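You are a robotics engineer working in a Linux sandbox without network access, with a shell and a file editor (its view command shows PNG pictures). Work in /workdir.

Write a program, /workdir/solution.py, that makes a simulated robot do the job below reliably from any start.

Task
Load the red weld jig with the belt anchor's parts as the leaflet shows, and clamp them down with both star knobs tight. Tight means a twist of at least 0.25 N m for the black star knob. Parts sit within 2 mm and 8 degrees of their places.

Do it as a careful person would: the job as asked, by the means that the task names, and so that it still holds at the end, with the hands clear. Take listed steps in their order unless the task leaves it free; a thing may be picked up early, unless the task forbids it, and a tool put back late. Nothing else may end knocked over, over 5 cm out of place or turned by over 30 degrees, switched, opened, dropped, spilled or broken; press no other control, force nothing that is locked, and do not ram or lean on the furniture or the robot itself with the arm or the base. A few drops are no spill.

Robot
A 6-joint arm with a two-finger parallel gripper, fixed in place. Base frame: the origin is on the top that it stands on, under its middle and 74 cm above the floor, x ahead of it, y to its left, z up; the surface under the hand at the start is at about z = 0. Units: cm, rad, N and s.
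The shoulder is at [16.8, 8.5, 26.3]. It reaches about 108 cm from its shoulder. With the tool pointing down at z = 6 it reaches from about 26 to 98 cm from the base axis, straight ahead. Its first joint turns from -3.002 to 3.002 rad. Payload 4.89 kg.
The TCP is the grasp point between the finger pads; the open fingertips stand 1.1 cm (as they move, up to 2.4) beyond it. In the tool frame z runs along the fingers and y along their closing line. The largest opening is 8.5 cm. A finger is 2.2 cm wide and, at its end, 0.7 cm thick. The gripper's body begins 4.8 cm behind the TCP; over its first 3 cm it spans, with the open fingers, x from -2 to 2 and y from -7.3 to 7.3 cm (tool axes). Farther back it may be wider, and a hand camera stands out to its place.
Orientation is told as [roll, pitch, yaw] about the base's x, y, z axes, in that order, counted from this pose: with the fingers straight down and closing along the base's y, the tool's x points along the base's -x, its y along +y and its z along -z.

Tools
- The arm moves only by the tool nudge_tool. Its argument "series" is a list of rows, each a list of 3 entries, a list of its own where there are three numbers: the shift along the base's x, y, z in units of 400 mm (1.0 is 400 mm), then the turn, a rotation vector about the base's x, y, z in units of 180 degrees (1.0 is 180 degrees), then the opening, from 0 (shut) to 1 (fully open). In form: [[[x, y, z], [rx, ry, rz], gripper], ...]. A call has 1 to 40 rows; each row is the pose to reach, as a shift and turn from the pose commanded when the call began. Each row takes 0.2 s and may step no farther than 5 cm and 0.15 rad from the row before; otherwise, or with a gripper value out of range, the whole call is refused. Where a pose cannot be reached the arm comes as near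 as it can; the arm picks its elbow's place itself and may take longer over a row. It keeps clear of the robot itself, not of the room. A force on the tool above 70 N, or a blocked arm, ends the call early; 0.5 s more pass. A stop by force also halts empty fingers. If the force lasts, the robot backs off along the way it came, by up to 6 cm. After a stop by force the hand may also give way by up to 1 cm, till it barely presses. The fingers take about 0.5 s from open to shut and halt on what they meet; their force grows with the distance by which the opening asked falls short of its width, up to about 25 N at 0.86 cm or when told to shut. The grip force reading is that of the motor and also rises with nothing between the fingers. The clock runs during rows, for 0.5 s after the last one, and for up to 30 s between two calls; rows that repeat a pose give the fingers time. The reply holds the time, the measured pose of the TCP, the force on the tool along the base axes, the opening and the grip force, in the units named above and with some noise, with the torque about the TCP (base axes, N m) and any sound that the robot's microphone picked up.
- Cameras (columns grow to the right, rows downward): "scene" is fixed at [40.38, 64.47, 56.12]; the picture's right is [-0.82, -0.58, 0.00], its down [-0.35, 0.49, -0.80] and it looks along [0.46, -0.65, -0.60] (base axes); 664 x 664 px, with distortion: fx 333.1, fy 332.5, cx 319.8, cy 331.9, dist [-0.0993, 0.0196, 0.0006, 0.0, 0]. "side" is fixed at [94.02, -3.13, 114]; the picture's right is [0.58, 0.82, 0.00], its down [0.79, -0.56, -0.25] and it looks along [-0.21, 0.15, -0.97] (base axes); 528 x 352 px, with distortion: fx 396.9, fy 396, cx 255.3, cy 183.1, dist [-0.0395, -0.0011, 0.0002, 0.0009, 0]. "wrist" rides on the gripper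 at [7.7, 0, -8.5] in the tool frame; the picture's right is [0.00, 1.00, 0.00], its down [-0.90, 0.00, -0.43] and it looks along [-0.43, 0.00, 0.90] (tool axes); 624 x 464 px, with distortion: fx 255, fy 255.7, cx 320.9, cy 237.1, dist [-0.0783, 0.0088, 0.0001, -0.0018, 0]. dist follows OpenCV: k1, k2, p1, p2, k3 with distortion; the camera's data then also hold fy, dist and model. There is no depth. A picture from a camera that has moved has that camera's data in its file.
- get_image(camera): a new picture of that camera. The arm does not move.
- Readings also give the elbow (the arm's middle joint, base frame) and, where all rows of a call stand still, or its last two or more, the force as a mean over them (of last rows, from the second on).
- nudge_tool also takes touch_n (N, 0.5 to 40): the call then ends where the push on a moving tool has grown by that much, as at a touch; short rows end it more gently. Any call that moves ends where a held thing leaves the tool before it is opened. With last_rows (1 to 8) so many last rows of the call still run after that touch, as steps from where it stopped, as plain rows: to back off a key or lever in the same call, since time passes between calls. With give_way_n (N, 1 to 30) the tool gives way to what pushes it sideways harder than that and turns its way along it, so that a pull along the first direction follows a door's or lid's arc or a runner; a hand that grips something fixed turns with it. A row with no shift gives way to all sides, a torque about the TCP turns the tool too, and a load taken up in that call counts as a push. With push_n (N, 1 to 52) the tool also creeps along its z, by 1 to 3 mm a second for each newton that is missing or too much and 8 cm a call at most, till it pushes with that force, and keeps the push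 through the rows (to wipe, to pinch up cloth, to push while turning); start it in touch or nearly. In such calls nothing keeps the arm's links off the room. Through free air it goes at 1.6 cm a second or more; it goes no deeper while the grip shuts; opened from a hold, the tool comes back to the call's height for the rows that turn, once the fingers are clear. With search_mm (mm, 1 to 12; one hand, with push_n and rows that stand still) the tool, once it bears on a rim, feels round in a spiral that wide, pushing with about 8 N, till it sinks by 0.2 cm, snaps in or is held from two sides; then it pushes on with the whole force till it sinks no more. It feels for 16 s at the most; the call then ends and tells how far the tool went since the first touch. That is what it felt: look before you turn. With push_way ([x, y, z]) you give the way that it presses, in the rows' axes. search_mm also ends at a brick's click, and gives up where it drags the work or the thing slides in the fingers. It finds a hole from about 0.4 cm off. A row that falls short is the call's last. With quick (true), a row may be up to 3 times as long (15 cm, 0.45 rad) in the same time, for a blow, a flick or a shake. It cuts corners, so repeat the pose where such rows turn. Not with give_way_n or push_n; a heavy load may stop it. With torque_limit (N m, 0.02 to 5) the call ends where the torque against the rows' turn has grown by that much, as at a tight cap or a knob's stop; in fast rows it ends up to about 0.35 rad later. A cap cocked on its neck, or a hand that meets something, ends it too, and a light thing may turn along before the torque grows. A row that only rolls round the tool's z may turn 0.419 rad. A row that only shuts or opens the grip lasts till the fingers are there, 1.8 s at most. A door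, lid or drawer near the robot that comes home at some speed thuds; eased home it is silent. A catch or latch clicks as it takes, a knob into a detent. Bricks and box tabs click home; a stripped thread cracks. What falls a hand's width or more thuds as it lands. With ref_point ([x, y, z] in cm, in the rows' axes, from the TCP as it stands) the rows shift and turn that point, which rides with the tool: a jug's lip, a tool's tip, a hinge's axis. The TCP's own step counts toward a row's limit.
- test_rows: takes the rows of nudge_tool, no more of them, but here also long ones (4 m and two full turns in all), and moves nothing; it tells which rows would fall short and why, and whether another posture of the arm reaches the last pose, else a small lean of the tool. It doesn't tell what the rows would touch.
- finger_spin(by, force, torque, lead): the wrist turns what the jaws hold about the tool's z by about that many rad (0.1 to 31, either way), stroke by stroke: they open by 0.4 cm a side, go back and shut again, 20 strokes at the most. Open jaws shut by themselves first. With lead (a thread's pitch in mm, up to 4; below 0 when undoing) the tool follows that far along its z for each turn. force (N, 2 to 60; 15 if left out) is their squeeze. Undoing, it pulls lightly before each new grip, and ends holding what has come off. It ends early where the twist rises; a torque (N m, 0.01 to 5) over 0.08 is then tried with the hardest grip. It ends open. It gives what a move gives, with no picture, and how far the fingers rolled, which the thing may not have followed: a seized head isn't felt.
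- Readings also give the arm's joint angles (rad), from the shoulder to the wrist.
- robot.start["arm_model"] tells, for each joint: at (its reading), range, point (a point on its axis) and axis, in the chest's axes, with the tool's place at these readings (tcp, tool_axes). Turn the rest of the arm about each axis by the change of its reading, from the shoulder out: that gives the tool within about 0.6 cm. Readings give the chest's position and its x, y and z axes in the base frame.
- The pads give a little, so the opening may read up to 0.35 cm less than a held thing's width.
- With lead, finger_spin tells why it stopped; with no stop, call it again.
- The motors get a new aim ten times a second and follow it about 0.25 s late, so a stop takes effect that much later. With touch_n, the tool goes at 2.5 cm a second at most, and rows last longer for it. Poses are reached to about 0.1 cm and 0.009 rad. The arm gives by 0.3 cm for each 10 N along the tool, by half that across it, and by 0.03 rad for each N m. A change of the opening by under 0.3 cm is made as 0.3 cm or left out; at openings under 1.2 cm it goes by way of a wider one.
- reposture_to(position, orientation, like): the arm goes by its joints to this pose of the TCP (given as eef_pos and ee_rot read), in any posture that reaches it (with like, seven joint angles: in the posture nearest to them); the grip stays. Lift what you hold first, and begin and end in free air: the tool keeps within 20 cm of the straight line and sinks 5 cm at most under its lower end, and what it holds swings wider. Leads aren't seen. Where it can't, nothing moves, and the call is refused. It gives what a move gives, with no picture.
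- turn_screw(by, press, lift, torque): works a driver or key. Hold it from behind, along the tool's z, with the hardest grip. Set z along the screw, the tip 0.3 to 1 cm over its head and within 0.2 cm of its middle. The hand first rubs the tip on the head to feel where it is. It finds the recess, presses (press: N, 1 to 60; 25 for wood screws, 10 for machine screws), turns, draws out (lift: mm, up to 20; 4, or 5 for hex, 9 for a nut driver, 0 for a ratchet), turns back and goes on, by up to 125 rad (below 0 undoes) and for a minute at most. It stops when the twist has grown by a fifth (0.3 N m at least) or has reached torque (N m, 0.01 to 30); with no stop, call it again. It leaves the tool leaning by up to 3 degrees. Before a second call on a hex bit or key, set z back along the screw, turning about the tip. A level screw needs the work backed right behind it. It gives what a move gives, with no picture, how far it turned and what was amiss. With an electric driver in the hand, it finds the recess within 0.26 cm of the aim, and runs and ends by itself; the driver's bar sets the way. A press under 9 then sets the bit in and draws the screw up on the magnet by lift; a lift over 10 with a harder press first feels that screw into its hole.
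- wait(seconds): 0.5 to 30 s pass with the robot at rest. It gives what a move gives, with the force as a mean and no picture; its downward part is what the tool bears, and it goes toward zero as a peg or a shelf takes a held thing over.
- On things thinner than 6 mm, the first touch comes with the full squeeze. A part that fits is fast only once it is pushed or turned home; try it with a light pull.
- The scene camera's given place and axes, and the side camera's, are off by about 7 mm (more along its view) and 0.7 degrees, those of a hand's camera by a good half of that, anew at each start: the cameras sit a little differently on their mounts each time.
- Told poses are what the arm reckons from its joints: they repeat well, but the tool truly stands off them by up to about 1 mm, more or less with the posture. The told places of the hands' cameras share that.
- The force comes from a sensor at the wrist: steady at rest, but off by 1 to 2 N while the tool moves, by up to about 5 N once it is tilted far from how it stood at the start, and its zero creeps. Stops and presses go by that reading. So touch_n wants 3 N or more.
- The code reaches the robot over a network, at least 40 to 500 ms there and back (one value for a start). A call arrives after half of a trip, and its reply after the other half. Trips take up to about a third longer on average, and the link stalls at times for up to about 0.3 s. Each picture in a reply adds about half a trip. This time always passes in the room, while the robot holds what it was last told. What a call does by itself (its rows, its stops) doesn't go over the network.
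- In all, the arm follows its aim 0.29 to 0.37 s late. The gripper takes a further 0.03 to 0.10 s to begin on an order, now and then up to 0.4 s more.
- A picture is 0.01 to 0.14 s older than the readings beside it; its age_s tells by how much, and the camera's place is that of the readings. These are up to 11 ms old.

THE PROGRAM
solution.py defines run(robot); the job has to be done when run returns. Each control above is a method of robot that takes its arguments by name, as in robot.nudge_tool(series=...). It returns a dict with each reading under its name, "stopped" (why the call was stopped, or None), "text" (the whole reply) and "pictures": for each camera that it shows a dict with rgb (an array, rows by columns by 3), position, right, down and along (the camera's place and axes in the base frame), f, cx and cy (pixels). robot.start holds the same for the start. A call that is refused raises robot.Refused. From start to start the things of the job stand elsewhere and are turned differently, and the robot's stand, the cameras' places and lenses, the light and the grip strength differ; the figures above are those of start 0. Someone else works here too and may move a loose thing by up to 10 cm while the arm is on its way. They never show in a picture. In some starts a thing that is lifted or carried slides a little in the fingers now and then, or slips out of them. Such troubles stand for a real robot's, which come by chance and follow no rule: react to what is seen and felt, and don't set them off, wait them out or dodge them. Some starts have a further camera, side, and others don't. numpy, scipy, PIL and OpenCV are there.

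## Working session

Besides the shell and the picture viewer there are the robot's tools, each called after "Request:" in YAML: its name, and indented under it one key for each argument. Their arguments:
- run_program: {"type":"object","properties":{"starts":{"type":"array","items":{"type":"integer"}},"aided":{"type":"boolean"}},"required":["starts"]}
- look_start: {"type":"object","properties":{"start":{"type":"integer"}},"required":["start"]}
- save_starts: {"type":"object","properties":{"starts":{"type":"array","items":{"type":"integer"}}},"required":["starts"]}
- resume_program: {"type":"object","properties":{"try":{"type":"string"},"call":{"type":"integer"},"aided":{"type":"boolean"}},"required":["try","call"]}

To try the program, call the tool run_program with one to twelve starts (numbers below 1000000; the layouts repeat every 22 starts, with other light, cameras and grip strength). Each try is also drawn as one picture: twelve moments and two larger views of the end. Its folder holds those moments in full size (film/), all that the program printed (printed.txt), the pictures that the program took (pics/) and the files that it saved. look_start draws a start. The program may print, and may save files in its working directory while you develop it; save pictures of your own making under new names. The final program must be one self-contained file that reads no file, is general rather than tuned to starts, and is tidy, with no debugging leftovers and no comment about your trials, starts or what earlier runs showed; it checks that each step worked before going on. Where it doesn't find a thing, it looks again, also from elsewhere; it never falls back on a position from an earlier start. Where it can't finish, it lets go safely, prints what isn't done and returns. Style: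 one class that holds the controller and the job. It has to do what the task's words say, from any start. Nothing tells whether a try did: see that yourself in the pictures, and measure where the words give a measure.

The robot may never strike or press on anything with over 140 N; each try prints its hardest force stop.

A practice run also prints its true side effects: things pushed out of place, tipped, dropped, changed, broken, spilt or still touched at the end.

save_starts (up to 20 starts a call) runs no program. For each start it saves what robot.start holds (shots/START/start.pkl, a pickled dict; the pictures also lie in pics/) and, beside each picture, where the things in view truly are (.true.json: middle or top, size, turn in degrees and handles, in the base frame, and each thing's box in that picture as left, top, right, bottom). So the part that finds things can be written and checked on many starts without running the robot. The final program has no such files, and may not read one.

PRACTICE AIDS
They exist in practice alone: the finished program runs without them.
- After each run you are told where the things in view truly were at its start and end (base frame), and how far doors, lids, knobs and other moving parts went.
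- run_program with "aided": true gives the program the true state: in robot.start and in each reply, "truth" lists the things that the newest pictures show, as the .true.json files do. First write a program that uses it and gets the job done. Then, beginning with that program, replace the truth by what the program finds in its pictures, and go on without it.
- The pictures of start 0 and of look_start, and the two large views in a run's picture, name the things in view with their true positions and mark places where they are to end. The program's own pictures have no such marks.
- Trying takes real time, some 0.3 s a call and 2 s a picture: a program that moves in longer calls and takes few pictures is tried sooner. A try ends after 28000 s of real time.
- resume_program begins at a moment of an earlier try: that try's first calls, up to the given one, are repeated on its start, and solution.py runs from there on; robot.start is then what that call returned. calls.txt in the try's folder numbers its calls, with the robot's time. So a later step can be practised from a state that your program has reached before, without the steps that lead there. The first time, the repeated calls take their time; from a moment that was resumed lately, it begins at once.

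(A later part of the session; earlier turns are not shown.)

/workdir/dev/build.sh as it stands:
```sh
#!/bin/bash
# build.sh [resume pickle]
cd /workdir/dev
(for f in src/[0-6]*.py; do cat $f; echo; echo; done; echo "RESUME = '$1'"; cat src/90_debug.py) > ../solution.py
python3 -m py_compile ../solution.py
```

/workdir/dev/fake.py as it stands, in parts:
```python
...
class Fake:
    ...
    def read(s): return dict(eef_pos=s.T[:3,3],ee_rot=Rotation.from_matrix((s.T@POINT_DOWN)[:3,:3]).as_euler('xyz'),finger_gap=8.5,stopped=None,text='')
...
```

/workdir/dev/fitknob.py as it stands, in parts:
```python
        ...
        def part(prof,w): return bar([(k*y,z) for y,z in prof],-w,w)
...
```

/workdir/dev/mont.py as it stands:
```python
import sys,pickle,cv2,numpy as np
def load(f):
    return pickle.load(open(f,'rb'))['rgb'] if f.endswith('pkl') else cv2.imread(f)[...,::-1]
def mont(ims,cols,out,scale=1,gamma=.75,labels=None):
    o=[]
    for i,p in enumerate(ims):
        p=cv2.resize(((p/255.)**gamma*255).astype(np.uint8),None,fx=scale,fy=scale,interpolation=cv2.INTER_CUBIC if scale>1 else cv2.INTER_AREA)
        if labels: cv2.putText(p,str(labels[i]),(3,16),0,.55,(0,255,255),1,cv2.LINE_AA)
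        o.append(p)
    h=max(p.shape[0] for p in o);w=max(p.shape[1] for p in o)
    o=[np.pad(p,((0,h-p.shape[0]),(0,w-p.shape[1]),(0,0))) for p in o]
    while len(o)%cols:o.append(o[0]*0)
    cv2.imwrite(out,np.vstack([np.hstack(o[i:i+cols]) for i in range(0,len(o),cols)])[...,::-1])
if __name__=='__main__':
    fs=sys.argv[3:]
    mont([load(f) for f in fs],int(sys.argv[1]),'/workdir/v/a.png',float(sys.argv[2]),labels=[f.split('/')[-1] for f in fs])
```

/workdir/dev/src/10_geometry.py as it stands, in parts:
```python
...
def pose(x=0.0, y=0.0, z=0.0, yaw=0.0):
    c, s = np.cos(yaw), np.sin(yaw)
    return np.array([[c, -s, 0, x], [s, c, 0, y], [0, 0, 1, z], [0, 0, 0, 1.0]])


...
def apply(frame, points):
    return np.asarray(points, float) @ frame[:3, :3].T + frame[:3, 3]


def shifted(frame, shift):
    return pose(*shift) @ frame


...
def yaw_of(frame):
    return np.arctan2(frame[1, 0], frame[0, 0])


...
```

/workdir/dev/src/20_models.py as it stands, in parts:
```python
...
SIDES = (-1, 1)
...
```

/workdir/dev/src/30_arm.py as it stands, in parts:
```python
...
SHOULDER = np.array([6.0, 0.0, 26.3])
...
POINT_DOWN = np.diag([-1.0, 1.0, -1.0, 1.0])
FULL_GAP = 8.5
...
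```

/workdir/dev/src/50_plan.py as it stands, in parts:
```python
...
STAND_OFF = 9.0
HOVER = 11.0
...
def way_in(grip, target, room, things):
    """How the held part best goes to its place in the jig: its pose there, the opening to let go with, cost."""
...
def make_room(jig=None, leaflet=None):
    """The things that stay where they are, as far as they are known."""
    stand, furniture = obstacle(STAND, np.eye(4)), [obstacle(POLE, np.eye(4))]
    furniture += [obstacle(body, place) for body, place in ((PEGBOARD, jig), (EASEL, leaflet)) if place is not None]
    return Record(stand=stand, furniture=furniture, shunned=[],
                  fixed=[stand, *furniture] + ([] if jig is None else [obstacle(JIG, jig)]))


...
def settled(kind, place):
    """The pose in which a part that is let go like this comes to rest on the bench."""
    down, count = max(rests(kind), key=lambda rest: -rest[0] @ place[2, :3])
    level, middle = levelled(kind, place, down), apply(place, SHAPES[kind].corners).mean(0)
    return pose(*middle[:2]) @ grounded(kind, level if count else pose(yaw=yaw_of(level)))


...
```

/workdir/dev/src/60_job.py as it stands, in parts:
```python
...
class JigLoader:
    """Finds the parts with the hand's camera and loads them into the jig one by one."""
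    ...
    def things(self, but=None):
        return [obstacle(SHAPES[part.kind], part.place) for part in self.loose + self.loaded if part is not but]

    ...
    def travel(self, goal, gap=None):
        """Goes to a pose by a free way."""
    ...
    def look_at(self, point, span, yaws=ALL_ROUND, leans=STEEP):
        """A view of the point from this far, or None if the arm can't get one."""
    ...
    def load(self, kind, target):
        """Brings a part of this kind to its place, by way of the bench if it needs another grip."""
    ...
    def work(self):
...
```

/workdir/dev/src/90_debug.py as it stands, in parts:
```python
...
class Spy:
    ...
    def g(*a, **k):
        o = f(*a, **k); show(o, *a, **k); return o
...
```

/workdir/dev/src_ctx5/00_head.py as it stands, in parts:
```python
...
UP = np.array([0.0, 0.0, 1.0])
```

```bash
cd /workdir/dev; head -c 29000 src/60_job.py
```

```text
# ----------------------------------------------------------------------------------------------
# The controller and the job
# ----------------------------------------------------------------------------------------------

SURVEY = ((-36, 8), (-30, -10), (0, -10), (30, -10), (36, 8), (0, 8))
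OUTSKIRTS = ((-48, -12), (-45, 22), (-25, 12), (0, -20), (25, 12), (45, 22), (48, -12), (-32, 36), (32, 36))
ALL_ROUND = np.arange(12) * np.pi / 6
STEEP = (0.1, -0.1, 0.3, -0.3, 0.5, -0.5, 0.7, -0.7)
OBLIQUE = (-0.35, -0.2, -0.5, 0, 0.7, -0.7, 0.5, 0.2)
TOUCH = 8.0
TRIES = 14
PITCH, TIGHT = 0.125, 0.5
# Sideways offsets in the jig's axes with which a part feels for its way in: across the channel first, then all round.
WIGGLES = [radius * heading(np.radians(angle))[:2] for radius, angles in (
    (0, [0]), (0.14, [270, 90]), (0.27, [270, 90]), (0.14, [150, 330, 210, 30]),
    (0.25, [180, 0, 120, 300, 240, 60, 150, 330, 210, 30])) for angle in angles]


class Trouble(Exception):
    """The job cannot go on."""


class Setback(Trouble):
    """A step did not work, but may be begun anew."""


class JigLoader:
    """Finds the parts with the hand's camera and loads them into the jig one by one."""

    def __init__(self, robot):
        self.robot = robot
        self.reading = robot.start
        self.told_mount = inv(self.tool) @ camera_pose(robot.start["pictures"]["wrist"])
        self.mount = self.told_mount
        self.gap = FULL_GAP
        self.jig = self.leaflet = self.leaflet_home = self.tint = self.held = None
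        self.room = make_room()
        self.loose, self.loaded, self.lost, self.jig_views = [], [], [], []

    # Moving

    @property
    def tool(self):
        frame = pose(*self.reading["eef_pos"])
        frame[:3, :3] = Rotation.from_euler("xyz", self.reading["ee_rot"]).as_matrix()
        return frame @ POINT_DOWN

    def things(self, but=None):
        return [obstacle(SHAPES[part.kind], part.place) for part in self.loose + self.loaded if part is not but]

    def follow(self, path, aim=None, **guard):
        """Runs the tool through the poses; tells whether it came to the last one.

        aim is the pose that was last commanded, needed where a contact holds the tool off it.
        """
        opening = 0.0 if self.held else self.gap / FULL_GAP
        for first in range(0, len(path), 40):
            stretch = path[first:first + 40]
            start = self.tool if aim is None else [aim, *path][first]
            rows = [[((step - start)[:3, 3] / 40).tolist(), (rotation_vector(step @ inv(start)) / np.pi).tolist(),
                     opening] for step in stretch]
            self.reading = self.robot.nudge_tool(series=rows, **guard)
            if self.held and (self.reading["finger_gap"] < 0.1 or "left the tool" in str(self.reading["stopped"])):
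                self.lose()
            if self.reading["stopped"] or norm((self.tool - stretch[-1])[:3, 3]) > 0.5:
                return False
        return True

    def move(self, path):
        """Follows a path that should be free; if the arm is stopped, it backs off and shuns that pose."""
        start = self.tool
        if not self.follow([*path, path[-1]]):
            reached = np.argmin([separation(step, self.tool) for step in path])
            self.room.shunned.append(path[min(reached + 1, len(path) - 1)])
            back = [start, *path[:reached]][:-4:-1]
            self.follow([*straight(self.tool, back[0]), *back[1:]])
            raise Setback("the arm stopped on its way")

    def set_gap(self, gap):
        self.gap = gap
        self.follow([self.tool])

    def travel(self, goal, gap=None):
        """Goes to a pose by a free way."""
        widest = self.held.width if self.held else max(self.gap, gap or 0)
        path = route(self.tool, goal, widest, self.room, self.things(), self.held)
        if path is None:
            self.room.shunned.append(goal)
            raise Setback("there is no free way")
        self.gap = gap or self.gap
        self.move(path)

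    # Looking

    def fixtures(self):
        return [(JIG, self.jig), (EASEL, self.leaflet), (STAND, np.eye(4))]

    def look(self):
        picture = self.robot.get_image(camera="wrist")["pictures"]["wrist"]
        tool = camera_pose(picture) @ inv(self.told_mount)
        view = make_view(picture, tool, self.mount, self.reading["finger_gap"])
        if self.leaflet is not None:
            read_bench(view, self.tint, self.jig, self.fixtures())
        return view

    def look_at(self, point, span, yaws=ALL_ROUND, leans=STEEP):
        """A view of the point from this far, or None if the arm can't get one."""
        now, options = joints_for(self.tool, False), []
        blockers = [thing.planes for thing in (self.room.stand, *self.room.furniture)]
        for yaw, (rank, lean) in product(yaws, enumerate(leans)):
            tool = pose(yaw=yaw) @ tilt(0, lean) @ POINT_DOWN
            tool = shifted(tool, point - apply(tool @ self.mount, span * unit(np.array([0, -0.2, 1]))))
            options.append((0.15 * abs(joints_for(tool, False) - now).sum() + 0.25 * rank, tool))
        things = self.things()
        free = (tool for _, tool in sorted(options, key=lambda option: option[0])
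                if is_free(tool, FULL_GAP, self.room, things, margin=2.0)
                and not any(hidden(planes, point[None] + UP, (tool @ self.mount)[:3, 3])[0] for planes in blockers))
        for tool in islice(free, 3):
            with suppress(Setback):
                self.travel(tool, FULL_GAP)
                return self.look()
        return None

    def find_bench(self):
        """Finds the jig and the leaflet from high up."""
        self.room.shunned.clear()
        self.travel(raised(self.tool, 45, 6), FULL_GAP)
        for turn in (0, -0.3, 0.3, -0.7, 0.6, -1.1):
            self.travel(pose(*SHOULDER[:2], 0, turn) @ pose(54, -8, 56) @ tilt(0, 0.3) @ POINT_DOWN)
            overview = self.look()
            self.tint = wood_tint(overview)
            self.jig = find_jig(overview, self.tint)
            self.leaflet = None if self.jig is None else find_leaflet(overview, self.jig @ pose(0, 19), self.tint)
            if self.leaflet is not None:
                self.room = make_room(self.jig, self.leaflet)
                return overview
        raise Setback("the jig and its leaflet are not in sight")

    def survey(self):
        """Fits the camera's mount to views of the jig from all sides, and finds the parts."""
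        views = [self.find_bench()]
        yaws = sorted(yaw_of(self.jig) + np.arange(4) * np.pi / 2,
                      key=lambda yaw: joints_for(pose(*self.jig[:2, 3], 18, yaw) @ POINT_DOWN, False)[5])
        middle = apply(self.jig, [0, -1, 2])
        views += filter(None, (self.look_at(middle, 27, (yaw, yaw - 0.3, yaw + 0.3), (0, 0.2, -0.2)) for yaw in yaws))
        self.fit_mount(views)
        bench = list(filter(None, (self.look_at(apply(self.jig, [*spot, 0]), 38) for spot in SURVEY)))
        self.fit_mount(views + bench)
        for view in bench:
            read_bench(view, self.tint, self.jig, self.fixtures())
        self.loose = find_parts(bench, self.missing(), [], toppled=False)

    def fit_mount(self, views):
        mount, jig, support = calibrate(views, self.mount, self.jig)
        if support < 0.4:
            raise Setback("the views of the jig do not agree")
        self.mount, self.jig = mount, jig
        for view in views:
            view.camera = view.tool @ self.mount
        self.leaflet = fit_place(views, LEAFLET, self.leaflet, (10, 7, 5, 4, 3, 2, 2), spread=(2, 2, 0.1))[0]
        self.room = make_room(self.jig, self.leaflet)

    def missing(self):
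        """The kinds of the parts whose places are not known."""
        kinds = [kind for kind, _ in PLAN]
        for part in self.loose + self.loaded + [self.held] * bool(self.held):
            kinds.remove(part.kind)
        return kinds

    def forget(self, parts):
        """Notes that these parts have to be sought anew, first round the places where they were."""
        self.loose = [other for other in self.loose if not any(other is part for part in parts)]
        self.lost += [(part.kind, part.place[:3, 3], is_perched(part.kind, part.place)) for part in parts]

    def forget_gone(self, view, but=None):
        """Forgets the parts that the view no longer shows in their places; tells whether there were any."""
        gone = [part for part in self.loose
                if part is not but and is_gone(view, part, [other for other in self.loose if other is not part])]
        self.forget(gone)
        return bool(gone)

    def search(self, kind, around=None):
        """Looks over the bench, first round a point, till a missing part of this kind shows."""
        spots = [apply(self.jig, [*spot, 0]) for spot in SURVEY + OUTSKIRTS]
        if around is not None:
            spots = [around * [1, 1, 0], *sorted(spots, key=lambda spot: norm(spot - around))]
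        for spot in spots:
            first = kind in self.missing() and self.look_at(spot, 29, leans=OBLIQUE)
            if first:
                across = yaw_of(self.tool @ POINT_DOWN) + np.linspace(1.3, 2 * np.pi - 1.3, 9)
                views = [first, *filter(None, [self.look_at(spot, 29, across, OBLIQUE)])]
                for view in views:
                    self.forget_gone(view)
                found = find_parts(views, self.missing(), self.loose, toppled=True)
                self.loose += found
                if any(part.kind == kind for part in found):
                    return

    def note_jig(self):
        """Keeps two views of the jig as it is now, which tell later whether something has fallen on it."""
        yaws = yaw_of(self.jig) + np.add.outer([-np.pi / 2, np.pi / 2], [0, -0.3, 0.3]).ravel()
        views = (self.look_at(apply(self.jig, [s * 7, 0, 2]), 29, yaws, (0.25, 0.1, 0.4)) for s in SIDES)
        self.jig_views = list(filter(None, views))
        for view in self.jig_views:
            view.covered = covered_by(view, self.loose)

    def covers(self):
        return [(JIG, self.jig), *((SHAPES[part.kind], part.place) for part in self.loaded)]

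    def search_jig(self, kind):
        """Seeks a missing part on the jig and the parts in it."""
        views = []
        for before in self.jig_views:
            self.travel(before.tool, FULL_GAP)
            views.append(self.look())
            read_changes(views[-1], before, self.jig, self.loose)
        spot = changed_spot(views, kind, self.jig) if len(views) == 2 else None
        if spot is not None:
            closer = [self.look_at(spot, 22, yaws, OBLIQUE) for yaws in np.split(yaw_of(self.jig) + ALL_ROUND, 3)]
            place, merit = fit_fallen(views, list(filter(None, closer)), kind, spot, self.covers())
            if merit > LEAST_MERIT and is_perched(kind, place):
                self.loose.append(Record(kind=kind, place=place))

    def find_lost(self):
        while self.lost:
            kind, around, fell = self.lost[0]
            if fell and kind in self.missing():
                self.search_jig(kind)
            self.search(kind, around)
            del self.lost[0]

    # The leaflet, where it stands in the arm's way

    def sight_leaflet(self):
        """Finds the leaflet anew, near the place where it should be."""
        for yaws in (ALL_ROUND, *np.split(ALL_ROUND, 4)):
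            view = self.look_at(apply(self.leaflet, [0, 0, 6]), 44, yaws)
            place = view and find_leaflet(view, self.leaflet, self.tint)
            if place is not None:
                self.leaflet, self.room = place, make_room(self.jig, place)
                return
        raise Setback("the leaflet is not in sight")

    def carry_leaflet(self, path):
        """Pinches the leaflet's top edge and carries it along the path, just off the bench."""
        self.travel(shifted(path[0], UP * EDGE_RISE), FULL_GAP)
        if self.follow([*straight(self.tool, path[0], 0.5), path[0]], touch_n=TOUCH):
            self.set_gap(0.0)
            self.follow([self.tool] * 2)
            self.follow([*(shifted(tool, UP * 0.6) for tool in path), *[path[-1]] * 2], touch_n=2 * TOUCH)
            place = self.tool @ inv(path[0]) @ self.leaflet
            self.leaflet = pose(*place[:2, 3], 0, yaw_of(place))
            self.room = make_room(self.jig, self.leaflet)
            self.set_gap(FULL_GAP)
        self.follow(straight(self.tool, shifted(self.tool, UP * EDGE_RISE), 1.0))
        self.sight_leaflet()

    def clear_leaflet(self, tool):
        """Moves the leaflet out of the way of a tool pose; if parts stand in its own way, tells those instead."""
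        self.sight_leaflet()
        bare, things = make_room(self.jig), self.things()
        grips = [(part, choose_grip(part, None, bare, [])) for part in self.loose]
        tools = [tool, *(part.place @ inv(grip.hold) for part, grip in grips if grip)]
        for goal in leaflet_places(self.leaflet, self.jig, tools, things):
            path = plan_carry(self.leaflet, goal, self.jig, 0.6)
            if path:
                in_the_way = list(compress(self.loose, swept(self.leaflet, goal, things)))
                if not in_the_way:
                    self.leaflet_home = self.leaflet if self.leaflet_home is None else self.leaflet_home
                    self.carry_leaflet(path)
                return in_the_way
        raise Trouble("the leaflet stands in the way and cannot be moved")

    def return_leaflet(self):
        """Puts the leaflet back if it has been moved."""
        if self.leaflet_home is None:
            return
        self.sight_leaflet()
        if separation(self.leaflet, self.leaflet_home) > 2:
            path = plan_carry(self.leaflet, self.leaflet_home, self.jig, 0.1)
            if path and not any(swept(self.leaflet, self.leaflet_home, self.things())):
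                self.carry_leaflet(path)
        if separation(self.leaflet, self.leaflet_home) > 3:
            raise Setback("the leaflet is not back in its place")

    # Taking and setting down

    def best_pick(self, parts, target=None):
        """Of these parts the one that is best to take, with its grip, or None."""
        plans = [(part, choose_grip(part, target, self.room, self.things(but=part))) for part in parts]
        return min((plan for plan in plans if plan[1]), key=lambda plan: plan[1].cost, default=None)

    def plan_pick(self, kind, target):
        """The part of this kind that is best to take, else one that is in the way, with its grip."""
        if not any(part.kind == kind for part in self.loose):
            self.search(kind)
        parts = [part for part in self.loose if is_perched(part.kind, part.place)][:1]
        parts = parts or [part for part in self.loose if part.kind == kind]
        if not parts:
            raise Trouble(f"no {kind} is in sight")
        if plan := self.best_pick(parts, target if parts[0].kind == kind else None):
            return plan
        hemmed = [obstacle(SHAPES[part.kind], part.place) for part in parts if choose_grip(part, None, self.room, [])]
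        gaps = [(clearance(obstacle(SHAPES[other.kind], other.place), hemmed, 7), other)
                for other in self.loose if other.kind != kind]
        for gap, other in sorted(gaps, key=lambda each: each[0]):
            if plan := gap < 7 and self.best_pick([other]):
                return plan
        if self.room.shunned:
            self.room.shunned.clear()
            raise Setback(f"no grip on the {kind} has worked")
        for part in parts:
            if grip := not hemmed and choose_grip(part, None, make_room(self.jig), []):
                if plan := self.best_pick(self.clear_leaflet(part.place @ inv(grip.hold))):
                    return plan
                raise Setback("the leaflet stood in the way")
        raise Trouble(f"the {parts[0].kind} cannot be gripped")

    def sight_part(self, view, part, others):
        """The part's place as a close view shows it, or None if it is not there."""
        if is_perched(part.kind, part.place):
            place, support = fit_place([view], SHAPES[part.kind], part.place, (3, 2, 2, 1.5), self.covers(), [0.05] * 3 + [0.02] * 3)
            return place if support > LEAST_MERIT else None
        seen = examine([view], [covered_by(view, others)], part.kind, part.place)
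        if seen and seen.merit > SURE_MERIT:
            return seen.place
        place, support = fit_place([view], SHAPES[part.kind], part.place, covers=view.fixtures)
        return place if support > SURE_OUTLINE else None

    def pick(self, part, grip):
        """Takes a part up, after a close look at it and its neighbours."""
        self.travel(shifted(part.place @ inv(grip.hold), grip.lift.way * STAND_OFF), max(grip.lift.gap, 3.0))
        view = self.look()
        others = [other for other in self.loose if other is not part]
        place = self.sight_part(view, part, others)
        if place is None:
            self.room.shunned.append(part.place @ inv(grip.hold))
            self.forget([part])
            raise Setback(f"the {part.kind} is not where it was")
        part.place = place
        grip.lift = way_out(grip, part, self.room, self.things(but=part))
        if self.forget_gone(view, but=part) or grip.lift is None:
            raise Setback(f"things round the {part.kind} have moved")
        tool, way, self.gap = part.place @ inv(grip.hold), grip.lift.way, grip.lift.gap
        above = shifted(tool, way * STAND_OFF)
        self.move([*straight(self.tool, above), *straight(above, shifted(tool, way * 5))])
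        if self.follow([*straight(self.tool, tool, 0.4), tool], touch_n=TOUCH):
            self.set_gap(0.0)
            self.follow([self.tool] * 2)
            widest = grip.lift.gap - 0.6 if grip.skew else grip.width + 0.3
            if max(grip.width - 0.45, 0.1) < self.reading["finger_gap"] < widest:
                self.held, self.loose, grip.hold, grip.skew = grip, others, grip.squared, 0.0
                return self.move([*straight(self.tool, shifted(tool, way), 0.4), *straight(shifted(tool, way), above, 2)])
            self.set_gap(grip.lift.gap)
        self.room.shunned.append(tool)
        self.forget([part] + [other for other in others if norm((other.place - tool)[:2, 3]) < 14])
        self.follow(straight(self.tool, above, 1.5))
        raise Setback(f"the fingers did not close on the {part.kind}")

    def let_go(self, gap):
        """Opens the fingers a little and draws the hand back."""
        self.held = None
        self.set_gap(gap)
        start = self.tool
        clear = shifted(start, UP * 2)
        self.follow([*straight(start, clear, 0.7), *straight(clear, shifted(start, UP * STAND_OFF), 2.5),
                     shifted(start, UP * STAND_OFF)])

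    def park(self, target=None):
        """Sets the held part down on a free spot in easy reach, to take it anew."""
        grip = self.held
        tool = choose_parking(grip, self.tool[:3, 3], target, self.jig, self.room, self.things())
        if tool is None:
            raise Trouble("there is no free spot on the bench")
        self.travel(shifted(tool, UP * STAND_OFF))
        self.move(straight(self.tool, shifted(tool, UP * 4)))
        self.follow([*straight(self.tool, shifted(tool, UP * 0.8), 0.4),
                     *straight(shifted(tool, UP * 0.8), shifted(tool, -UP * 0.05), 0.15)], touch_n=5)
        self.let_go(min(grip.lift.gap + 1, FULL_GAP))
        self.lost.append((grip.kind, (tool @ grip.hold)[:3, 3], False))

    def lose(self):
        """Clears the hand after a slip and notes where to seek the part."""
        kind, gap = self.held.kind, self.reading["finger_gap"]
        self.lost.append((kind, self.tool[:3, 3], True))
        self.let_go(min(gap + 0.8, FULL_GAP) * (gap > 0.1))
        raise Setback(f"the {kind} slipped from the fingers")

    # Loading

    def sight_jig(self, view):
        """The jig's place as this view shows it, so that the arm's own errors cancel."""
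        covers = self.covers()[1:]
        if self.held:
            covers.append((SHAPES[self.held.kind], view.tool @ self.held.hold))
        relative = inv(view.camera) @ self.jig
        x, support = fit_edges([view], JIG, lambda x: [relative @ pose(*x)], (0.1, 0.1, 0.05, 0.003),
                               (3, 2, 2, 1.5), covers)
        return self.jig @ pose(*x) if support > 0.4 and norm(x[:3]) < 0.4 else self.jig

    def lower(self, path, wiggles):
        """Follows a path down to its end; where the part catches, yields to the pin or tries a little aside."""
        aside, level, touch = np.zeros(3), np.inf, TOUCH if self.held.width > 1 else 0.75 * TOUCH
        self.follow(path, touch_n=touch)
        while self.tool[2, 3] > path[-1][2, 3] + 0.67:
            rest = [step for step in path if step[2, 3] < self.tool[2, 3]]
            here = shifted(rest[0], UP * (self.tool - rest[0])[2, 3])
            if here[2, 3] < level - 0.7:
                level, yielded, untried = here[2, 3], (self.tool - here)[:3, 3], list(wiggles)
            if not untried:
                return False
            aim, aside = shifted(here, aside), yielded + self.jig[:3, :2] @ untried.pop(0)
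            steps = [shifted(step, aside) for step in [*(shifted(here, UP * rise) for rise in (0.3, 0.3, 0.15, 0)), *rest]]
            self.follow([shifted(aim, UP * 0.2), *steps], aim, touch_n=touch)
        return True

    def catch_thread(self, path, wiggles):
        """Sets the held knob on its stud and turns it in a little; tells whether it then holds against a light pull."""
        last_steps = [step for step in path if step[2, 3] < path[-1][2, 3] + 1.9]
        for wiggle in wiggles:
            steps = [shifted(step, self.jig[:3, :2] @ wiggle) for step in last_steps]
            self.move(straight(self.tool, steps[0], 1.0))
            if self.follow(steps, touch_n=5):
                return False
            knob = self.tool @ self.held.hold
            self.follow([knob @ pose(0, 0, -0.05 - PITCH * turn / (2 * np.pi), -turn) @ inv(self.held.hold)
                         for turn in np.arange(1, 12) * 0.14])
            if not self.follow(straight(self.tool, shifted(self.tool, UP * 0.6), 0.1), touch_n=5):
                return True
        return False

    def tighten(self, gap):
        """Centres the fingers on the knob that has caught its thread, and spins it tight."""
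        knob, self.held = self.tool @ self.held.hold, None
        self.set_gap(gap)
        self.follow(straight(self.tool, pose(*knob[:2, 3], self.tool[2, 3], yaw_of(self.tool @ POINT_DOWN)) @ POINT_DOWN))
        for _ in range(5):
            self.reading = self.robot.finger_spin(by=25, lead=10 * PITCH, torque=TIGHT)
            if "rose to the torque" in self.reading["text"]:
                return
        self.let_go(gap)
        raise Trouble("the knob does not come tight")

    def insert(self, target):
        """Lowers the held part onto its pins and lets go; gives the part as it should now sit, or None."""
        grip = self.held
        for wiggles in (WIGGLES[:9], WIGGLES, WIGGLES):
            entry = way_in(grip, self.jig @ target, self.room, self.things())
            if entry is None:
                return None
            local = inv(self.jig) @ entry.place
            self.travel(shifted(entry.place, UP * (HOVER - local[2, 3])) @ inv(grip.hold))
            view = self.look()
            before = self.tool @ grip.hold
            grip.hold, support = fit_hold(view, self.mount, grip)
            if support < 0.3:
                return None
            if not same_place(grip.kind, before, self.tool @ grip.hold, 0.4):
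                continue
            jig = self.sight_jig(view)
            path = [jig @ step @ inv(grip.hold) for step in descent(grip.kind, local)]
            self.move(straight(self.tool, path[0]))
            if (self.catch_thread if grip.kind == "knob" else self.lower)(path, wiggles):
                if grip.kind == "knob":
                    self.tighten(entry.gap)
                self.let_go(entry.gap)
                return Record(kind=grip.kind, place=self.jig @ local)
            self.move(straight(self.tool, shifted(self.tool, UP * (path[0] - self.tool)[2, 3]), 1.0))
        return None

    def is_seated(self, part, view):
        """Whether the view shows the part in its place in the jig."""
        jig = self.sight_jig(view)
        error, support = fit_seat(view, part.kind, jig @ inv(self.jig) @ part.place, self.covers())
        return support > 0.45 and norm(error[:3]) < 0.2 and (abs(error[3]) < 0.12 or part.kind in ("knob", "tube"))

    def check_seat(self, part):
        """Counts a part as loaded if it shows in its seat, from here or from one of four sides; tells whether it does."""
        sides = (self.look_at(part.place[:3, 3], 22, yaw_of(self.jig) + yaw + np.array([0, 0.4, -0.4]))
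                 for yaw in np.arange(4) * np.pi / 2)
        seated = self.is_seated(part, self.look()) or any(view and self.is_seated(part, view) for view in sides)
        self.loaded += [part] * seated
        return seated

    def has_fallen_home(self, kind, target):
        """Whether a part that slipped has dropped into its seat; a knob would not be screwed on."""
        for part in self.loose:
            if (part.kind == kind != "knob" and same_place(kind, part.place, self.jig @ target, 0.5)
                    and self.check_seat(Record(kind=kind, place=self.jig @ target))):
                self.loose = [other for other in self.loose if other is not part]
                return True
        return False

    def load(self, kind, target):
        """Brings a part of this kind to its place, by way of the bench if it needs another grip."""
        if not self.held:
            self.find_lost()
            if self.has_fallen_home(kind, target):
                return
            self.pick(*self.plan_pick(kind, self.jig @ target))
        wanted = self.held.kind == kind
        part = wanted and self.held.direct and self.insert(target)
        if not part:
            self.park(self.jig @ target if wanted else None)
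            raise Setback(f"the {kind} does not go in")
        if not self.check_seat(part):
            self.forget([part])
            raise (Trouble if kind == "knob" else Setback)(f"the {kind} is not in its seat")

    # The job

    def persist(self, step, *arguments):
        """Runs a step, and begins it anew after each setback."""
        for tries_left in reversed(range(TRIES)):
            try:
                return step(*arguments)
            except Setback:
                if not tries_left:
                    raise

    def withdraw(self):
        """Sets down what is still held, puts the leaflet back and takes the hand clear."""
        self.room.shunned.clear()
        if self.held:
            self.park()
        self.return_leaflet()
        if self.jig is not None and not self.look_at(self.jig[:3, 3], 38):
            raise Setback("there is no free way up")

    def work(self):
        try:
            self.persist(self.survey)
            for kind, target in PLAN:
                self.room.shunned.clear()
                self.note_jig()
                self.persist(self.load, kind, target)
        except (Trouble, self.robot.Refused) as trouble:
            print(f"Stopped, as {trouble}. Not loaded:", ", ".join(kind for kind, _ in PLAN[len(self.loaded):]))
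        try:
            self.persist(self.withdraw)
        except (Trouble, self.robot.Refused) as trouble:
            print(f"Not cleared up, as {trouble}.")


def run(robot):
    JigLoader(robot).work()
```

```bash
cd /workdir/dev; tail -c +29001 src/60_job.py; cat src/90_debug.py; cat plan1.py
```

```text
import sys, pickle, time, traceback, copy
np.set_printoptions(precision=2, suppress=True, linewidth=200)
LOG = open('log.txt', 'w'); T0 = time.time(); CALLS = [0]; NV = [0]; LEANT = []; ME = []
def log(*a):
    print('[%d t%.0f r%.0f]' % (CALLS[0], ME[0].reading.get('t', 0) if ME else 0, time.time() - T0), *a, file=LOG, flush=True)
def six(T): return '%s %s' % (T[:3, 3].round(2), (rotation_vector(T) * 57.3).round(1))
class Spy:
    def __init__(s, r): s.r = r; s.start = r.start; s.Refused = r.Refused
    def __getattr__(s, n):
        def f(**k):
            CALLS[0] += 1; o = getattr(s.r, n)(**k)
            if 'leant' in o['text'] and not LEANT: LEANT.append(1); log('  ! LEANT', o['text'].replace('\n', ' '))
            if n != 'get_image' and (o['stopped'] or n != 'nudge_tool' or 'reach' in o['text'] or 'sound' in o['text'].lower() or 'heard' in o['text']):
                log('  !', n, ' '.join(l for l in o['text'].split('\n') if not l.startswith(('joint', 'elbow', 'chest', 't:', 'ee_rot'))).replace('the force on the tool changed by as much as was asked; the commanded pose now lies on the row\'s line, as far along as the tool got', 'TOUCH').replace('; the commanded pose is now the measured one', '')[:600])
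            elif n == 'nudge_tool' and 'touch_n' in k: log('  guarded end F', o['ft_force'], 'gap', o['finger_gap'])
            return o
        return f
def wrapf(name, show):
    f = globals()[name]
    def g(*a, **k):
        o = f(*a, **k); show(o, *a, **k); return o
    globals()[name] = g
def overlay(view, items, name):
    im = np.clip(view.tones * 150, 0, 255).astype(np.uint8); im = cv2.resize(im, None, fx=2, fy=2, interpolation=cv2.INTER_CUBIC)
    for body, rel, col in items:
        for q in project(view, apply(rel, body.points[visible_edges(view, body, rel)[0]])): cv2.circle(im, tuple(np.rint(q * 2 + .5).astype(int)), 1, col, -1)
    cv2.imwrite('o%03d_%s.jpg' % (NV[0], name), im[..., ::-1])
def s_hold(o, view, mount, grip):
    log('  hold', grip.kind, 'sup %.2f' % o[1], 'd', (o[0] - grip.hold)[:3, 3], (rotation_vector(o[0] @ inv(grip.hold)) * 57.3).round(1), 'gap', view.gap)
    overlay(view, [(SHAPES[grip.kind], inv(mount) @ o[0], (255, 0, 0))], 'hold')
wrapf('fit_hold', s_hold)
def s_seat(o, view, kind, place, covers):
    x, sup = o; log('  seat', kind, x[:3], 'yaw %.1f sup %.2f' % (57.3 * x[3], sup))
    overlay(view, [(SHAPES[kind], inv(view.camera) @ pose(*x[:3]) @ place @ pose(yaw=x[3]), (255, 0, 0))], 'seat')
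wrapf('fit_seat', s_seat)
wrapf('find_parts', lambda o, views, wanted, known, toppled: log('  find', wanted if len(wanted) < 6 else len(wanted), '->', [(p.kind, p.place[:2, 3].round(1).tolist(), round(float(p.merit), 2), *([] if p.place[2, 2] > .9 else ['DOWN', (-p.place[2, :3]).round(1).tolist()])) for p in o]))
def s_ex(o, views, taken, kind, place):
    if traceback.extract_stack()[-3].name not in ('find_parts', '<listcomp>'):
        log('  seen', kind, o and ('%.2f' % o.merit, (o.place - place)[:2, 3], round(57.3 * yaw_of(o.place @ inv(place)), 1)))
        if o: overlay(views[0], [(SHAPES[kind], inv(views[0].camera) @ o.place, (255, 0, 0))], 'seen')
wrapf('examine', s_ex)
class Debug(JigLoader):
    def state(s): return {k: v for k, v in s.__dict__.items() if k not in ('robot', 'reading')}
    def look(s):
        v = JigLoader.look(s); NV[0] = CALLS[0]
        pickle.dump(dict(tool=v.tool, mount=s.mount, gap=v.gap, hold=s.held and s.held.hold, held=s.held and s.held.kind, loose=[(p.kind, p.place) for p in s.loose], loaded=[(p.kind, p.place) for p in s.loaded]), open('v%03d.pkl' % NV[0], 'wb')); return v
    def persist(s, step, *a):
        if step == s.load:
            n = len(s.loaded); pickle.dump(s.state(), open('st%02d_c%d.pkl' % (n, CALLS[0]), 'wb'))
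            if n == 0: pickle.dump(dict(jig=s.jig, leaflet=s.leaflet, parts=[(p.kind, p.place) for p in s.loose]), open('world.pkl', 'wb'))
            log('LOAD', n, a[0])
        def logged(*a):
            try: return step(*a)
            except Exception as e:
                log(' SETBACK' if isinstance(e, Setback) else ' TROUBLE', repr(e))
                if isinstance(e, Setback): pickle.dump(s.state(), open('st%02d_c%d.pkl' % (len(s.loaded), CALLS[0]), 'wb'))
                raise
        return JigLoader.persist(s, logged, *a)
    def survey(s):
        if not RESUME: JigLoader.survey(s)
    def pick(s, part, grip):
        T = part.place @ inv(grip.hold)
        log(' pick', part.kind, part.place[:2, 3], 'lean %.0f w %.1f skew %.1f gap %.1f cost %.1f lee %.1f' % (57.3 * np.arccos(min(1, -T[2, 2])), grip.width, grip.skew, grip.lift.gap, grip.cost, leeway(T, s.room)), 'direct' if grip.direct else 'park')
        o = JigLoader.pick(s, part, grip); log(' picked gap', s.reading['finger_gap'], 'F', s.reading['ft_force']); return o
    def sight_jig(s, view):
        j = JigLoader.sight_jig(s, view); log('  jig', six(inv(s.jig) @ j)); return j
    def lose(s):
        log(' SLIP', s.held.kind, 'in jig', (inv(s.jig) @ s.tool)[:3, 3]); return JigLoader.lose(s)
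    def catch_thread(s, path, w):
        c = CALLS[0]; o = JigLoader.catch_thread(s, path, w); log('  lower', o, 'calls', (CALLS[0] - c) // 4, 'left %.2f' % ((s.tool - path[-1])[2, 3] - .12), 'aside', inv(s.jig)[:2, :3] @ (s.tool - path[-1])[:3, 3]); return o
    def lower(s, path, w):
        c = CALLS[0]; o = JigLoader.lower(s, path, w); log('  lower', o, 'calls', CALLS[0] - c, 'left %.2f' % ((s.tool - path[-1])[2, 3] - .12), 'aside', inv(s.jig)[:2, :3] @ (s.tool - path[-1])[:3, 3]); return o
    def sight_leaflet(s):
        a = s.leaflet; JigLoader.sight_leaflet(s); log('  leaflet in jig', six(inv(s.jig) @ s.leaflet), 'vs expected', six(inv(a) @ s.leaflet))
    def park(s, target=None):
        log(' park'); return JigLoader.park(s, target)
    def let_go(s, gap):
        if s.held: log('  let go at', six(inv(s.jig) @ s.tool @ s.held.hold), 'F', s.reading['ft_force'], 'gap %.1f' % gap)
        return JigLoader.let_go(s, gap)
def run(robot):
    spy = Spy(robot)
    if RESUME and 'wrist' not in robot.start.get('pictures', {}): spy.start = dict(robot.start, pictures=robot.get_image(camera='wrist')['pictures'])
    j = Debug(spy); ME.append(j)
    try:
        if RESUME:
            j.__dict__.update(pickle.load(open(RESUME, 'rb'))); j.room = make_room(j.jig, j.leaflet); CALLS[0] = int(RESUME.split('_c')[-1][:-4])
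            full = list(PLAN); n = len(j.loaded)
            class Rest(list):
                def __iter__(s): return iter(full if sys._getframe(1).f_code.co_name != 'work' else full[n:])
            globals()['PLAN'] = Rest(full)
        j.work()
    except BaseException:
        log(traceback.format_exc()); print(traceback.format_exc().strip().split('\n')[-1])
    log('END')
from ds import *
import time
def simulate(w,verbose=True):
    jig,leaf=w['jig'],w['leaflet']; room=make_room(jig,leaf); loose=[Record(kind=k,place=p) for k,p in w['parts']]; loaded=[]; out=[]
    for k,t in PLAN:
      for attempt in (0,1):
        T=jig@t; best=None
        for p in [p for p in loose if p.kind==k]:
            things=[obstacle(SHAPES[o.kind],o.place) for o in loose+loaded if o is not p]
            g=choose_grip(p,T,room,things)
            if best is None or (g and (best[0] is None or g.cost<best[0].cost)): best=g,p
        if best is None or best[0] or attempt: break
        bare=make_room(jig); g=choose_grip(best[1],None,bare,[])
        if not g or choose_grip(best[1],None,room,[]): break
        gs=[(p,choose_grip(p,None,bare,[])) for p in loose]; tools=[best[1].place@inv(g.hold)]+[p.place@inv(g.hold) for p,g in gs if g]
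        things=[obstacle(SHAPES[o.kind],o.place) for o in loose+loaded]; P=leaflet_places(leaf,jig,tools,things)
        for i,goal in enumerate(P):
            path=plan_carry(leaf,goal,jig,things,0.6)
            if path: out.append('LEAFLET %d/%d yaw %.1f by %s hold %s z %s'%(i,len(P),yaw_of(inv(leaf)@goal),(inv(jig)[:2,:3]@(goal-leaf)[:3,3]).round(0),(inv(leaf)@path[0])[:3,3].round(1),(inv(leaf)@path[0])[:3,2].round(2))); leaf=goal; room=make_room(jig,leaf); break
        else: out.append('LEAFLET STUCK %d'%len(P))
      if best is None: out.append(k+' absent'); continue
      g,p=best; loose=[o for o in loose if o is not p]; loaded.append(Record(kind=k,place=T)); r=np.hypot(p.place[0,3]-6,p.place[1,3])
      if g is None: out.append('%s r%.0f NONE'%(k,r))
      elif g.cost>3.5: out.append('%s r%.0f c%.1f lean%.0f w%.1f%s'%(k,r,g.cost,np.degrees(np.arccos(min(1,-(p.place@inv(g.hold))[2,2]))),g.width,'' if g.direct else ' PARK%.1f'%g.skew))
    if leaf is not w['leaflet']: out.append('RETURN %s'%(plan_carry(leaf,w['leaflet'],jig,[obstacle(SHAPES[o.kind],o.place) for o in loaded],0.1) is not None))
    return out
if __name__=='__main__':
  for s in map(int,sys.argv[1:]):
    t=time.time(); o=simulate(pickle.load(open(f'worlds/{s}.pkl','rb'))); print(s,'%.0fs'%(time.time()-t),'; '.join(o),flush=True)
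```

```bash
cd /workdir/dev; cat ds.py; cat fake.py | head -50; cat rp.py; cat t23.py; ls worlds; ./build.sh
```

```text
import pickle,glob,sys,numpy as np
exec(''.join(open(f).read()+'\n\n' for f in sorted(glob.glob('/workdir/dev/src/[0-5]*.py'))))
def load(s,pat='*'):
    d=f'/workdir/runs/008_start{s}'
    cal=pickle.load(open(d+'/cal.pkl','rb')); V=[]
    for f in sorted(glob.glob(d+f'/[0-9][0-9]{pat}.pkl')):
        e=pickle.load(open(f,'rb')); v=make_view(e['p'],e['tool'],cal['mount'],e['gap']); v.name=f.split('/')[-1][:-4]; v.rgb=e['p']['rgb']; V.append(v)
    return cal,V
def pic(v): return np.clip(v.tones**2*130,0,255).astype(np.uint8)
from stats import things
KIND={'channel':'channel','doubler':'doubler','plate':'plate','block':'block','bulkhead':'bulkhead','bracket':'bracket','tube':'tube','nut':'nut','clamp':'strap'}
def truth(s):
    out=[]
    for t in things(s):
        k=KIND.get(t['name'].split()[-1])
        if not k: continue
        y=np.radians(t['yaw'])+(np.pi if k in('bracket','bulkhead') else 0)
        c=SHAPES[k].corners; m=(c.max(0)+c.min(0))/2
        out.append((k,pose(*t['centre'][:2],0,y)@pose(-m[0],-m[1])))
    return out
import json,glob,cv2,sys,numpy as np
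exec(''.join(open(f).read()+'\n\n' for f in sorted(glob.glob('/workdir/dev/src/[0-6]*.py'))))
np.set_printoptions(precision=2,suppress=True,linewidth=200)
def pic(f): p=json.load(open(f[:-4]+'.json')); p['rgb']=cv2.imread(f)[...,::-1].copy(); return p
class Fake:
    class Refused(Exception): pass
    def __init__(s,d,pos):
        s.F=sorted(glob.glob(d+'/pics/*_wrist.png')); s.T=pose(*pos)@POINT_DOWN; s.start=dict(s.read(),pictures={'wrist':pic(s.F.pop(0))}); s.n=0
    def read(s): return dict(eef_pos=s.T[:3,3],ee_rot=Rotation.from_matrix((s.T@POINT_DOWN)[:3,:3]).as_euler('xyz'),finger_gap=8.5,stopped=None,text='')
    def nudge_tool(s,series,**k):
        a,b,_=series[-1]; T=s.T.copy(); T[:3,:3]=cv2.Rodrigues(np.array(b)*np.pi)[0]@T[:3,:3]; T[:3,3]+=np.array(a)*40; s.T=T; s.n+=1
        print(s.n,len(series),T[:3,3],joints_for(T,False),'lee %.1f'%leeway(T,j.room)); return s.read()
    def get_image(s,camera): s.n+=1; return {'pictures':{'wrist':pic(s.F.pop(0))}}
j=JigLoader(Fake('/workdir/runs/022_start20',[47.09,15.51,33.74]))
try: j.survey()
except Exception as e: print(repr(e))
print(j.leaflet[:2,3],j.jig[:2,3])
from ds import *
import json,os
from mont import mont
class U(pickle.Unpickler):
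    def find_class(s,m,n): return super().find_class(m,n)
class Run:
    def __init__(s,name):
        s.d=glob.glob(f'/workdir/runs/{name}')[0]; s.calls=[int(os.path.basename(f)[1:-4]) for f in sorted(glob.glob(s.d+'/v[0-9]*.pkl'))]
        s.pics=sorted(f for f in glob.glob(s.d+'/pics/*_wrist.png') if '/000_' not in f)
        s.states={int(f.split('_c')[-1][:-4]):f for f in glob.glob(s.d+'/st*.pkl')}
    def state(s,call): return Record(**pickle.load(open(s.states[max([c for c in s.states if c<=call] or [min(s.states)])],'rb')))
    def view(s,call,bench=True):
        e=pickle.load(open(s.d+'/v%03d.pkl'%call,'rb')); st=s.state(call)
        if 'p' in e: p=e['p']
        else:
            f=s.pics[len(s.pics)-len(s.calls)+s.calls.index(call)]; p=json.load(open(f[:-4]+'.json')); p['rgb']=cv2.imread(f)[...,::-1].copy()
        v=make_view(p,e['tool'],st.mount,e['gap']); v.e=e
        if bench: read_bench(v,st.tint,st.jig,[(JIG,st.jig),(EASEL,st.leaflet),(STAND,np.eye(4))])
        return v
def over(v,items,centre=None,half=70,scale=3):
    im=cv2.resize(np.clip(v.tones*150,0,255).astype(np.uint8),None,fx=scale,fy=scale,interpolation=cv2.INTER_CUBIC)
    for k,pl in items:
        rel=inv(v.camera)@pl; b=SHAPES[k] if isinstance(k,str) else k
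        for q in project(v,apply(rel,b.points[visible_edges(v,b,rel)[0]])): cv2.circle(im,tuple(np.rint((q+.5)*scale-.5).astype(int)),1,(255,0,0),-1)
    if centre is None: return im
    c=(pixels(v,np.array(centre,float))*scale).astype(int); h=half*scale; im=cv2.copyMakeBorder(im,h,h,h,h,0); c=np.clip(c,0,np.array(im.shape[1::-1])-2*h)
    return im[c[1]:c[1]+2*h,c[0]:c[0]+2*h]
def show(ims,cols=4,scale=1): mont(ims,cols,'/workdir/v/a.png',scale,gamma=1)
def desc(p): return '%s %s yaw %.0f down %s m%.2f'%(p.kind,p.place[:2,3].round(1),57.3*yaw_of(p.place),(-p.place[2,:3]).round(1),p.merit)
from rp import *
np.set_printoptions(precision=2,suppress=True,linewidth=200)
ims=[]
for name in sorted(os.listdir('../runs')):
    if name[:3] not in ('017','020','027'): continue
    r=Run(name); out=[]
    for c in r.calls:
        e=pickle.load(open(r.d+'/v%03d.pkl'%c,'rb'))
        if not e['held'] or (name=='027_start42' and c>200): continue
        v=r.view(c,False); m=e['mount']; k=e['held']; pivot=pose(0,0,fingertip(v.gap)-0.6); slid=lambda x,start: pivot@twist(x)@inv(pivot)@start
        R=[]
        for y in (-0.2,0,0.2):
            h=slid([0,y,0,0,0,0],e['hold']); x,s=fit_edges([v],SHAPES[k],lambda x:[inv(m)@slid(x,h)],(0.1,0.1,0.03,0.01,0.006,0.01),(4,3,2,2,1.5)); R.append((s,x+[0,y,0,0,0,0]))
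        s,x=max(R,key=lambda o:o[0]); out.append('%s %.2f(%.2f %.2f)'%(k[:3],s,x[0],x[1]))
        if name=='027_start40' and c in (132,181): ims.append(over(v,[(v.hand,v.tool)],v.tool[:3,3],half=80,scale=3))
    print(name,' '.join(out))
r=Run('027_start40')
for c in r.calls[11:13]:
    v=r.view(c,False); ims.append(over(v,[(v.hand,v.tool)],v.tool[:3,3],half=80,scale=3))
show(ims,4)
0.pkl
1.pkl
10.pkl
11.pkl
12.pkl
13.pkl
14.pkl
15.pkl
16.pkl
17.pkl
18.pkl
19.pkl
2.pkl
20.pkl
21.pkl
3.pkl
4.pkl
5.pkl
6.pkl
7.pkl
8.pkl
9.pkl
```

```bash
cd /workdir/dev; cat > plan2.py <<'EOF'
import pickle,glob,sys,time,numpy as np
exec(''.join(open(f).read()+'\n\n' for f in sorted(glob.glob('/workdir/dev/src/[0-6]*.py'))))
np.set_printoptions(precision=1,suppress=True,linewidth=200)
class Rob:
    class Refused(Exception): pass
class Dry(JigLoader):
    def __init__(s,w):
        s.robot=Rob; s.T=w['jig']@pose(0,-8,35); s.T=pose(*s.T[:3,3])@POINT_DOWN; s.gap=FULL_GAP; s.jig=w['jig']; s.leaflet=w['leaflet']; s.leaflet_home=s.held=None
        s.room=make_room(s.jig,s.leaflet); s.loose=[Record(kind=k,place=p) for k,p in w['parts']]; s.loaded=[]; s.lost=[]; s.jig_views=[]; s.out=[]
        s.mount=np.eye(4); s.mount[:3]=np.array([[0,1,0],[-.9,0,-.43],[-.43,0,.9],[7.7,0,-8.5]]).T; s.reading=dict(finger_gap=1)
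    @property
    def tool(s): return s.T
    def follow(s,path,aim=None,**k): s.T=path[-1]; return True
    def look(s): return Record(tool=s.T)
    def survey(s): pass
    def note_jig(s):
        yaws = yaw_of(s.jig) + np.add.outer([-np.pi / 2, np.pi / 2], [0, -0.3, 0.3]).ravel()
        views = [s.look_at(apply(s.jig, [k * 7, 0, 2]), 29, yaws, (0.25, 0.1, 0.4)) for k in SIDES]
        if not all(views): s.out.append('NOJIGVIEW')
    def sight_leaflet(s): pass
    def search(s,*a): pass
    def carry_leaflet(s,path):
        a=s.leaflet; JigLoader.carry_leaflet(s,path); s.out.append('LEAFLET by %s yaw %.1f'%(inv(s.jig)[:2,:3]@(s.leaflet-a)[:3,3],yaw_of(inv(a)@s.leaflet)))
    def pick(s,part,g):
        s.travel(shifted(part.place@inv(g.hold),g.lift.way*STAND_OFF),max(g.lift.gap,3.0))
        if g.cost>3.5 or not g.direct: s.out.append('%s r%.0f c%.1f lean%.0f w%.1f%s'%(part.kind,norm(part.place[:2,3]-SHOULDER[:2]),g.cost,np.degrees(np.arccos(min(1,-(part.place@inv(g.hold))[2,2]))),g.width,'' if g.direct else ' PARK%.1f'%g.skew))
        s.held=g; s.loose=[o for o in s.loose if o is not part]; g.hold,g.skew=g.squared,0.0
    def let_go(s,gap):
        s.last=s.held; s.at=s.T@s.held.hold; JigLoader.let_go(s,gap)
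    def park(s,target=None):
        JigLoader.park(s,target); s.lost.clear(); s.loose.append(Record(kind=s.last.kind,place=settled(s.last.kind,s.at)))
    def insert(s,target):
        e=way_in(s.held,s.jig@target,s.room,s.things())
        if e is None: return None
        k=s.held.kind; local=inv(s.jig)@e.place; s.travel(shifted(e.place,UP*(HOVER-local[2,3]))@inv(s.held.hold)); s.T=e.place@inv(s.held.hold); s.let_go(e.gap); return Record(kind=k,place=e.place)
    def check_seat(s,p): s.loaded.append(p); return True
    def has_fallen_home(s,*a): return False
    def persist(s,step,*a):
        def f(*a):
            try: return step(*a)
            except Setback as e:
                if 'does not go in' not in str(e): s.out.append('<%s>'%e)
                raise
        return JigLoader.persist(s,f,*a)
def simulate(w):
    d=Dry(w); d.work(); return d.out
if __name__=='__main__':
  for a in sys.argv[1:]:
    t=time.time(); w=pickle.load(open(f'worlds/{a}.pkl' if a.isdigit() else a,'rb')); o=simulate(w); print(a,'%.0fs'%(time.time()-t),'; '.join(o),flush=True)
EOF
export OMP_NUM_THREADS=1 OPENBLAS_NUM_THREADS=1; (timeout 550 python3 plan2.py 19 10 > o1.txt 2>&1 &) ; timeout 550 python3 plan2.py 20 0 > o2.txt 2>&1; sleep 20; cat o1.txt o2.txt
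```

```text
19 25s LEAFLET by [4. 9.] yaw -0.4; <the leaflet stood in the way>; knob r101 c3.1 lean24 w3.7 PARK0.0; knob r18 c3.4 lean31 w3.7 PARK0.0; LEAFLET by [-4. -9.] yaw 0.4
10 26s block r97 c8.5 lean31 w4.4 PARK-0.6; knob r26 c2.9 lean17 w3.7 PARK0.0; knob r96 c3.4 lean31 w3.7 PARK0.0
20 50s bulkhead r41 c4.6 lean31 w0.2 PARK0.8; LEAFLET by [4. 6.] yaw -0.2; <the leaflet stood in the way>; LEAFLET by [-4. -6.] yaw 0.2
0 22s block r81 c2.2 lean0 w6.2 PARK0.0; bracket r101 c7.0 lean38 w0.2; nut r50 c3.5 lean0 w1.9 PARK-0.6; knob r95 c3.6 lean38 w3.7 PARK0.0
```

```bash
cd /workdir/dev; ls ../runs/027_start32/st*; python3 sm.py '027_start32' | tail -30; cat > t24.py <<'EOF'
from plan2 import *
fs=sorted(glob.glob('../runs/027_start32/st*'),key=lambda f:int(f.split('_c')[-1][:-4]))
st=pickle.load(open(fs[-1],'rb'))
w=dict(jig=st['jig'],leaflet=st['leaflet'],parts=[(p.kind,p.place) for p in st['loose']])
d=Dry(w); d.loaded=st['loaded']
print([(p.kind,(inv(d.jig)@p.place)[:2,3].round(0).tolist()) for p in d.loose],len(d.loaded),st['lost'], (inv(d.jig)@d.leaflet)[:2,3])
pickle.dump(dict(w,loaded=st['loaded']),open('w32.pkl','wb'))
EOF
python3 t24.py
```

```text
../runs/027_start32/st00_c23.pkl
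../runs/027_start32/st00_c31.pkl
../runs/027_start32/st01_c50.pkl
../runs/027_start32/st01_c58.pkl
../runs/027_start32/st01_c62.pkl
== 027_start32 [68 t180 r276] END
  23  | find 19 -> 18 min 0.40
  31 0 block | SETBACK Setback('the fingers did not close on the block')
  35 0 block | find 6 -> 6 min 0.57
  47 0 block | lower True calls 2 left -0.08 aside [ 0.11 -0.09]
  50 1 block | pick block [77.84 64.77] lean 31 w 4.4 skew -0.6 gap 8.5 cost 9.0 lee 2.5 park
  58 1 block | SETBACK Setback('the fingers did not close on the block')
  62 1 block | find ['block'] -> [('block', [80.0, 66.3], 0.87)]
  62 1 block | SETBACK Setback('no grip on the block has worked')
  64 1 block | TROUBLE Trouble('the leaflet cannot be moved')
  min {'seen': 0.85, 'hold': 0.88, 'seat': 0.9}
[('strap', [14.0, 12.0]), ('tube', [1.0, 14.0]), ('bracket', [38.0, 5.0]), ('nut', [22.0, 0.0]), ('bracket', [-44.0, 8.0]), ('nut', [29.0, 26.0]), ('knob', [38.0, -11.0]), ('channel', [4.0, -17.0]), ('doubler', [-19.0, 6.0]), ('bulkhead', [31.0, -5.0]), ('plate', [25.0, 10.0]), ('knob', [-31.0, 9.0]), ('strap', [-35.0, -18.0]), ('nut', [-19.0, -10.0]), ('nut', [-27.0, -0.0]), ('bulkhead', [-16.0, -15.0]), ('tube', [-25.0, 4.0]), ('block', [49.0, 21.0])] 1 [] [-1.9 20.3]
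```

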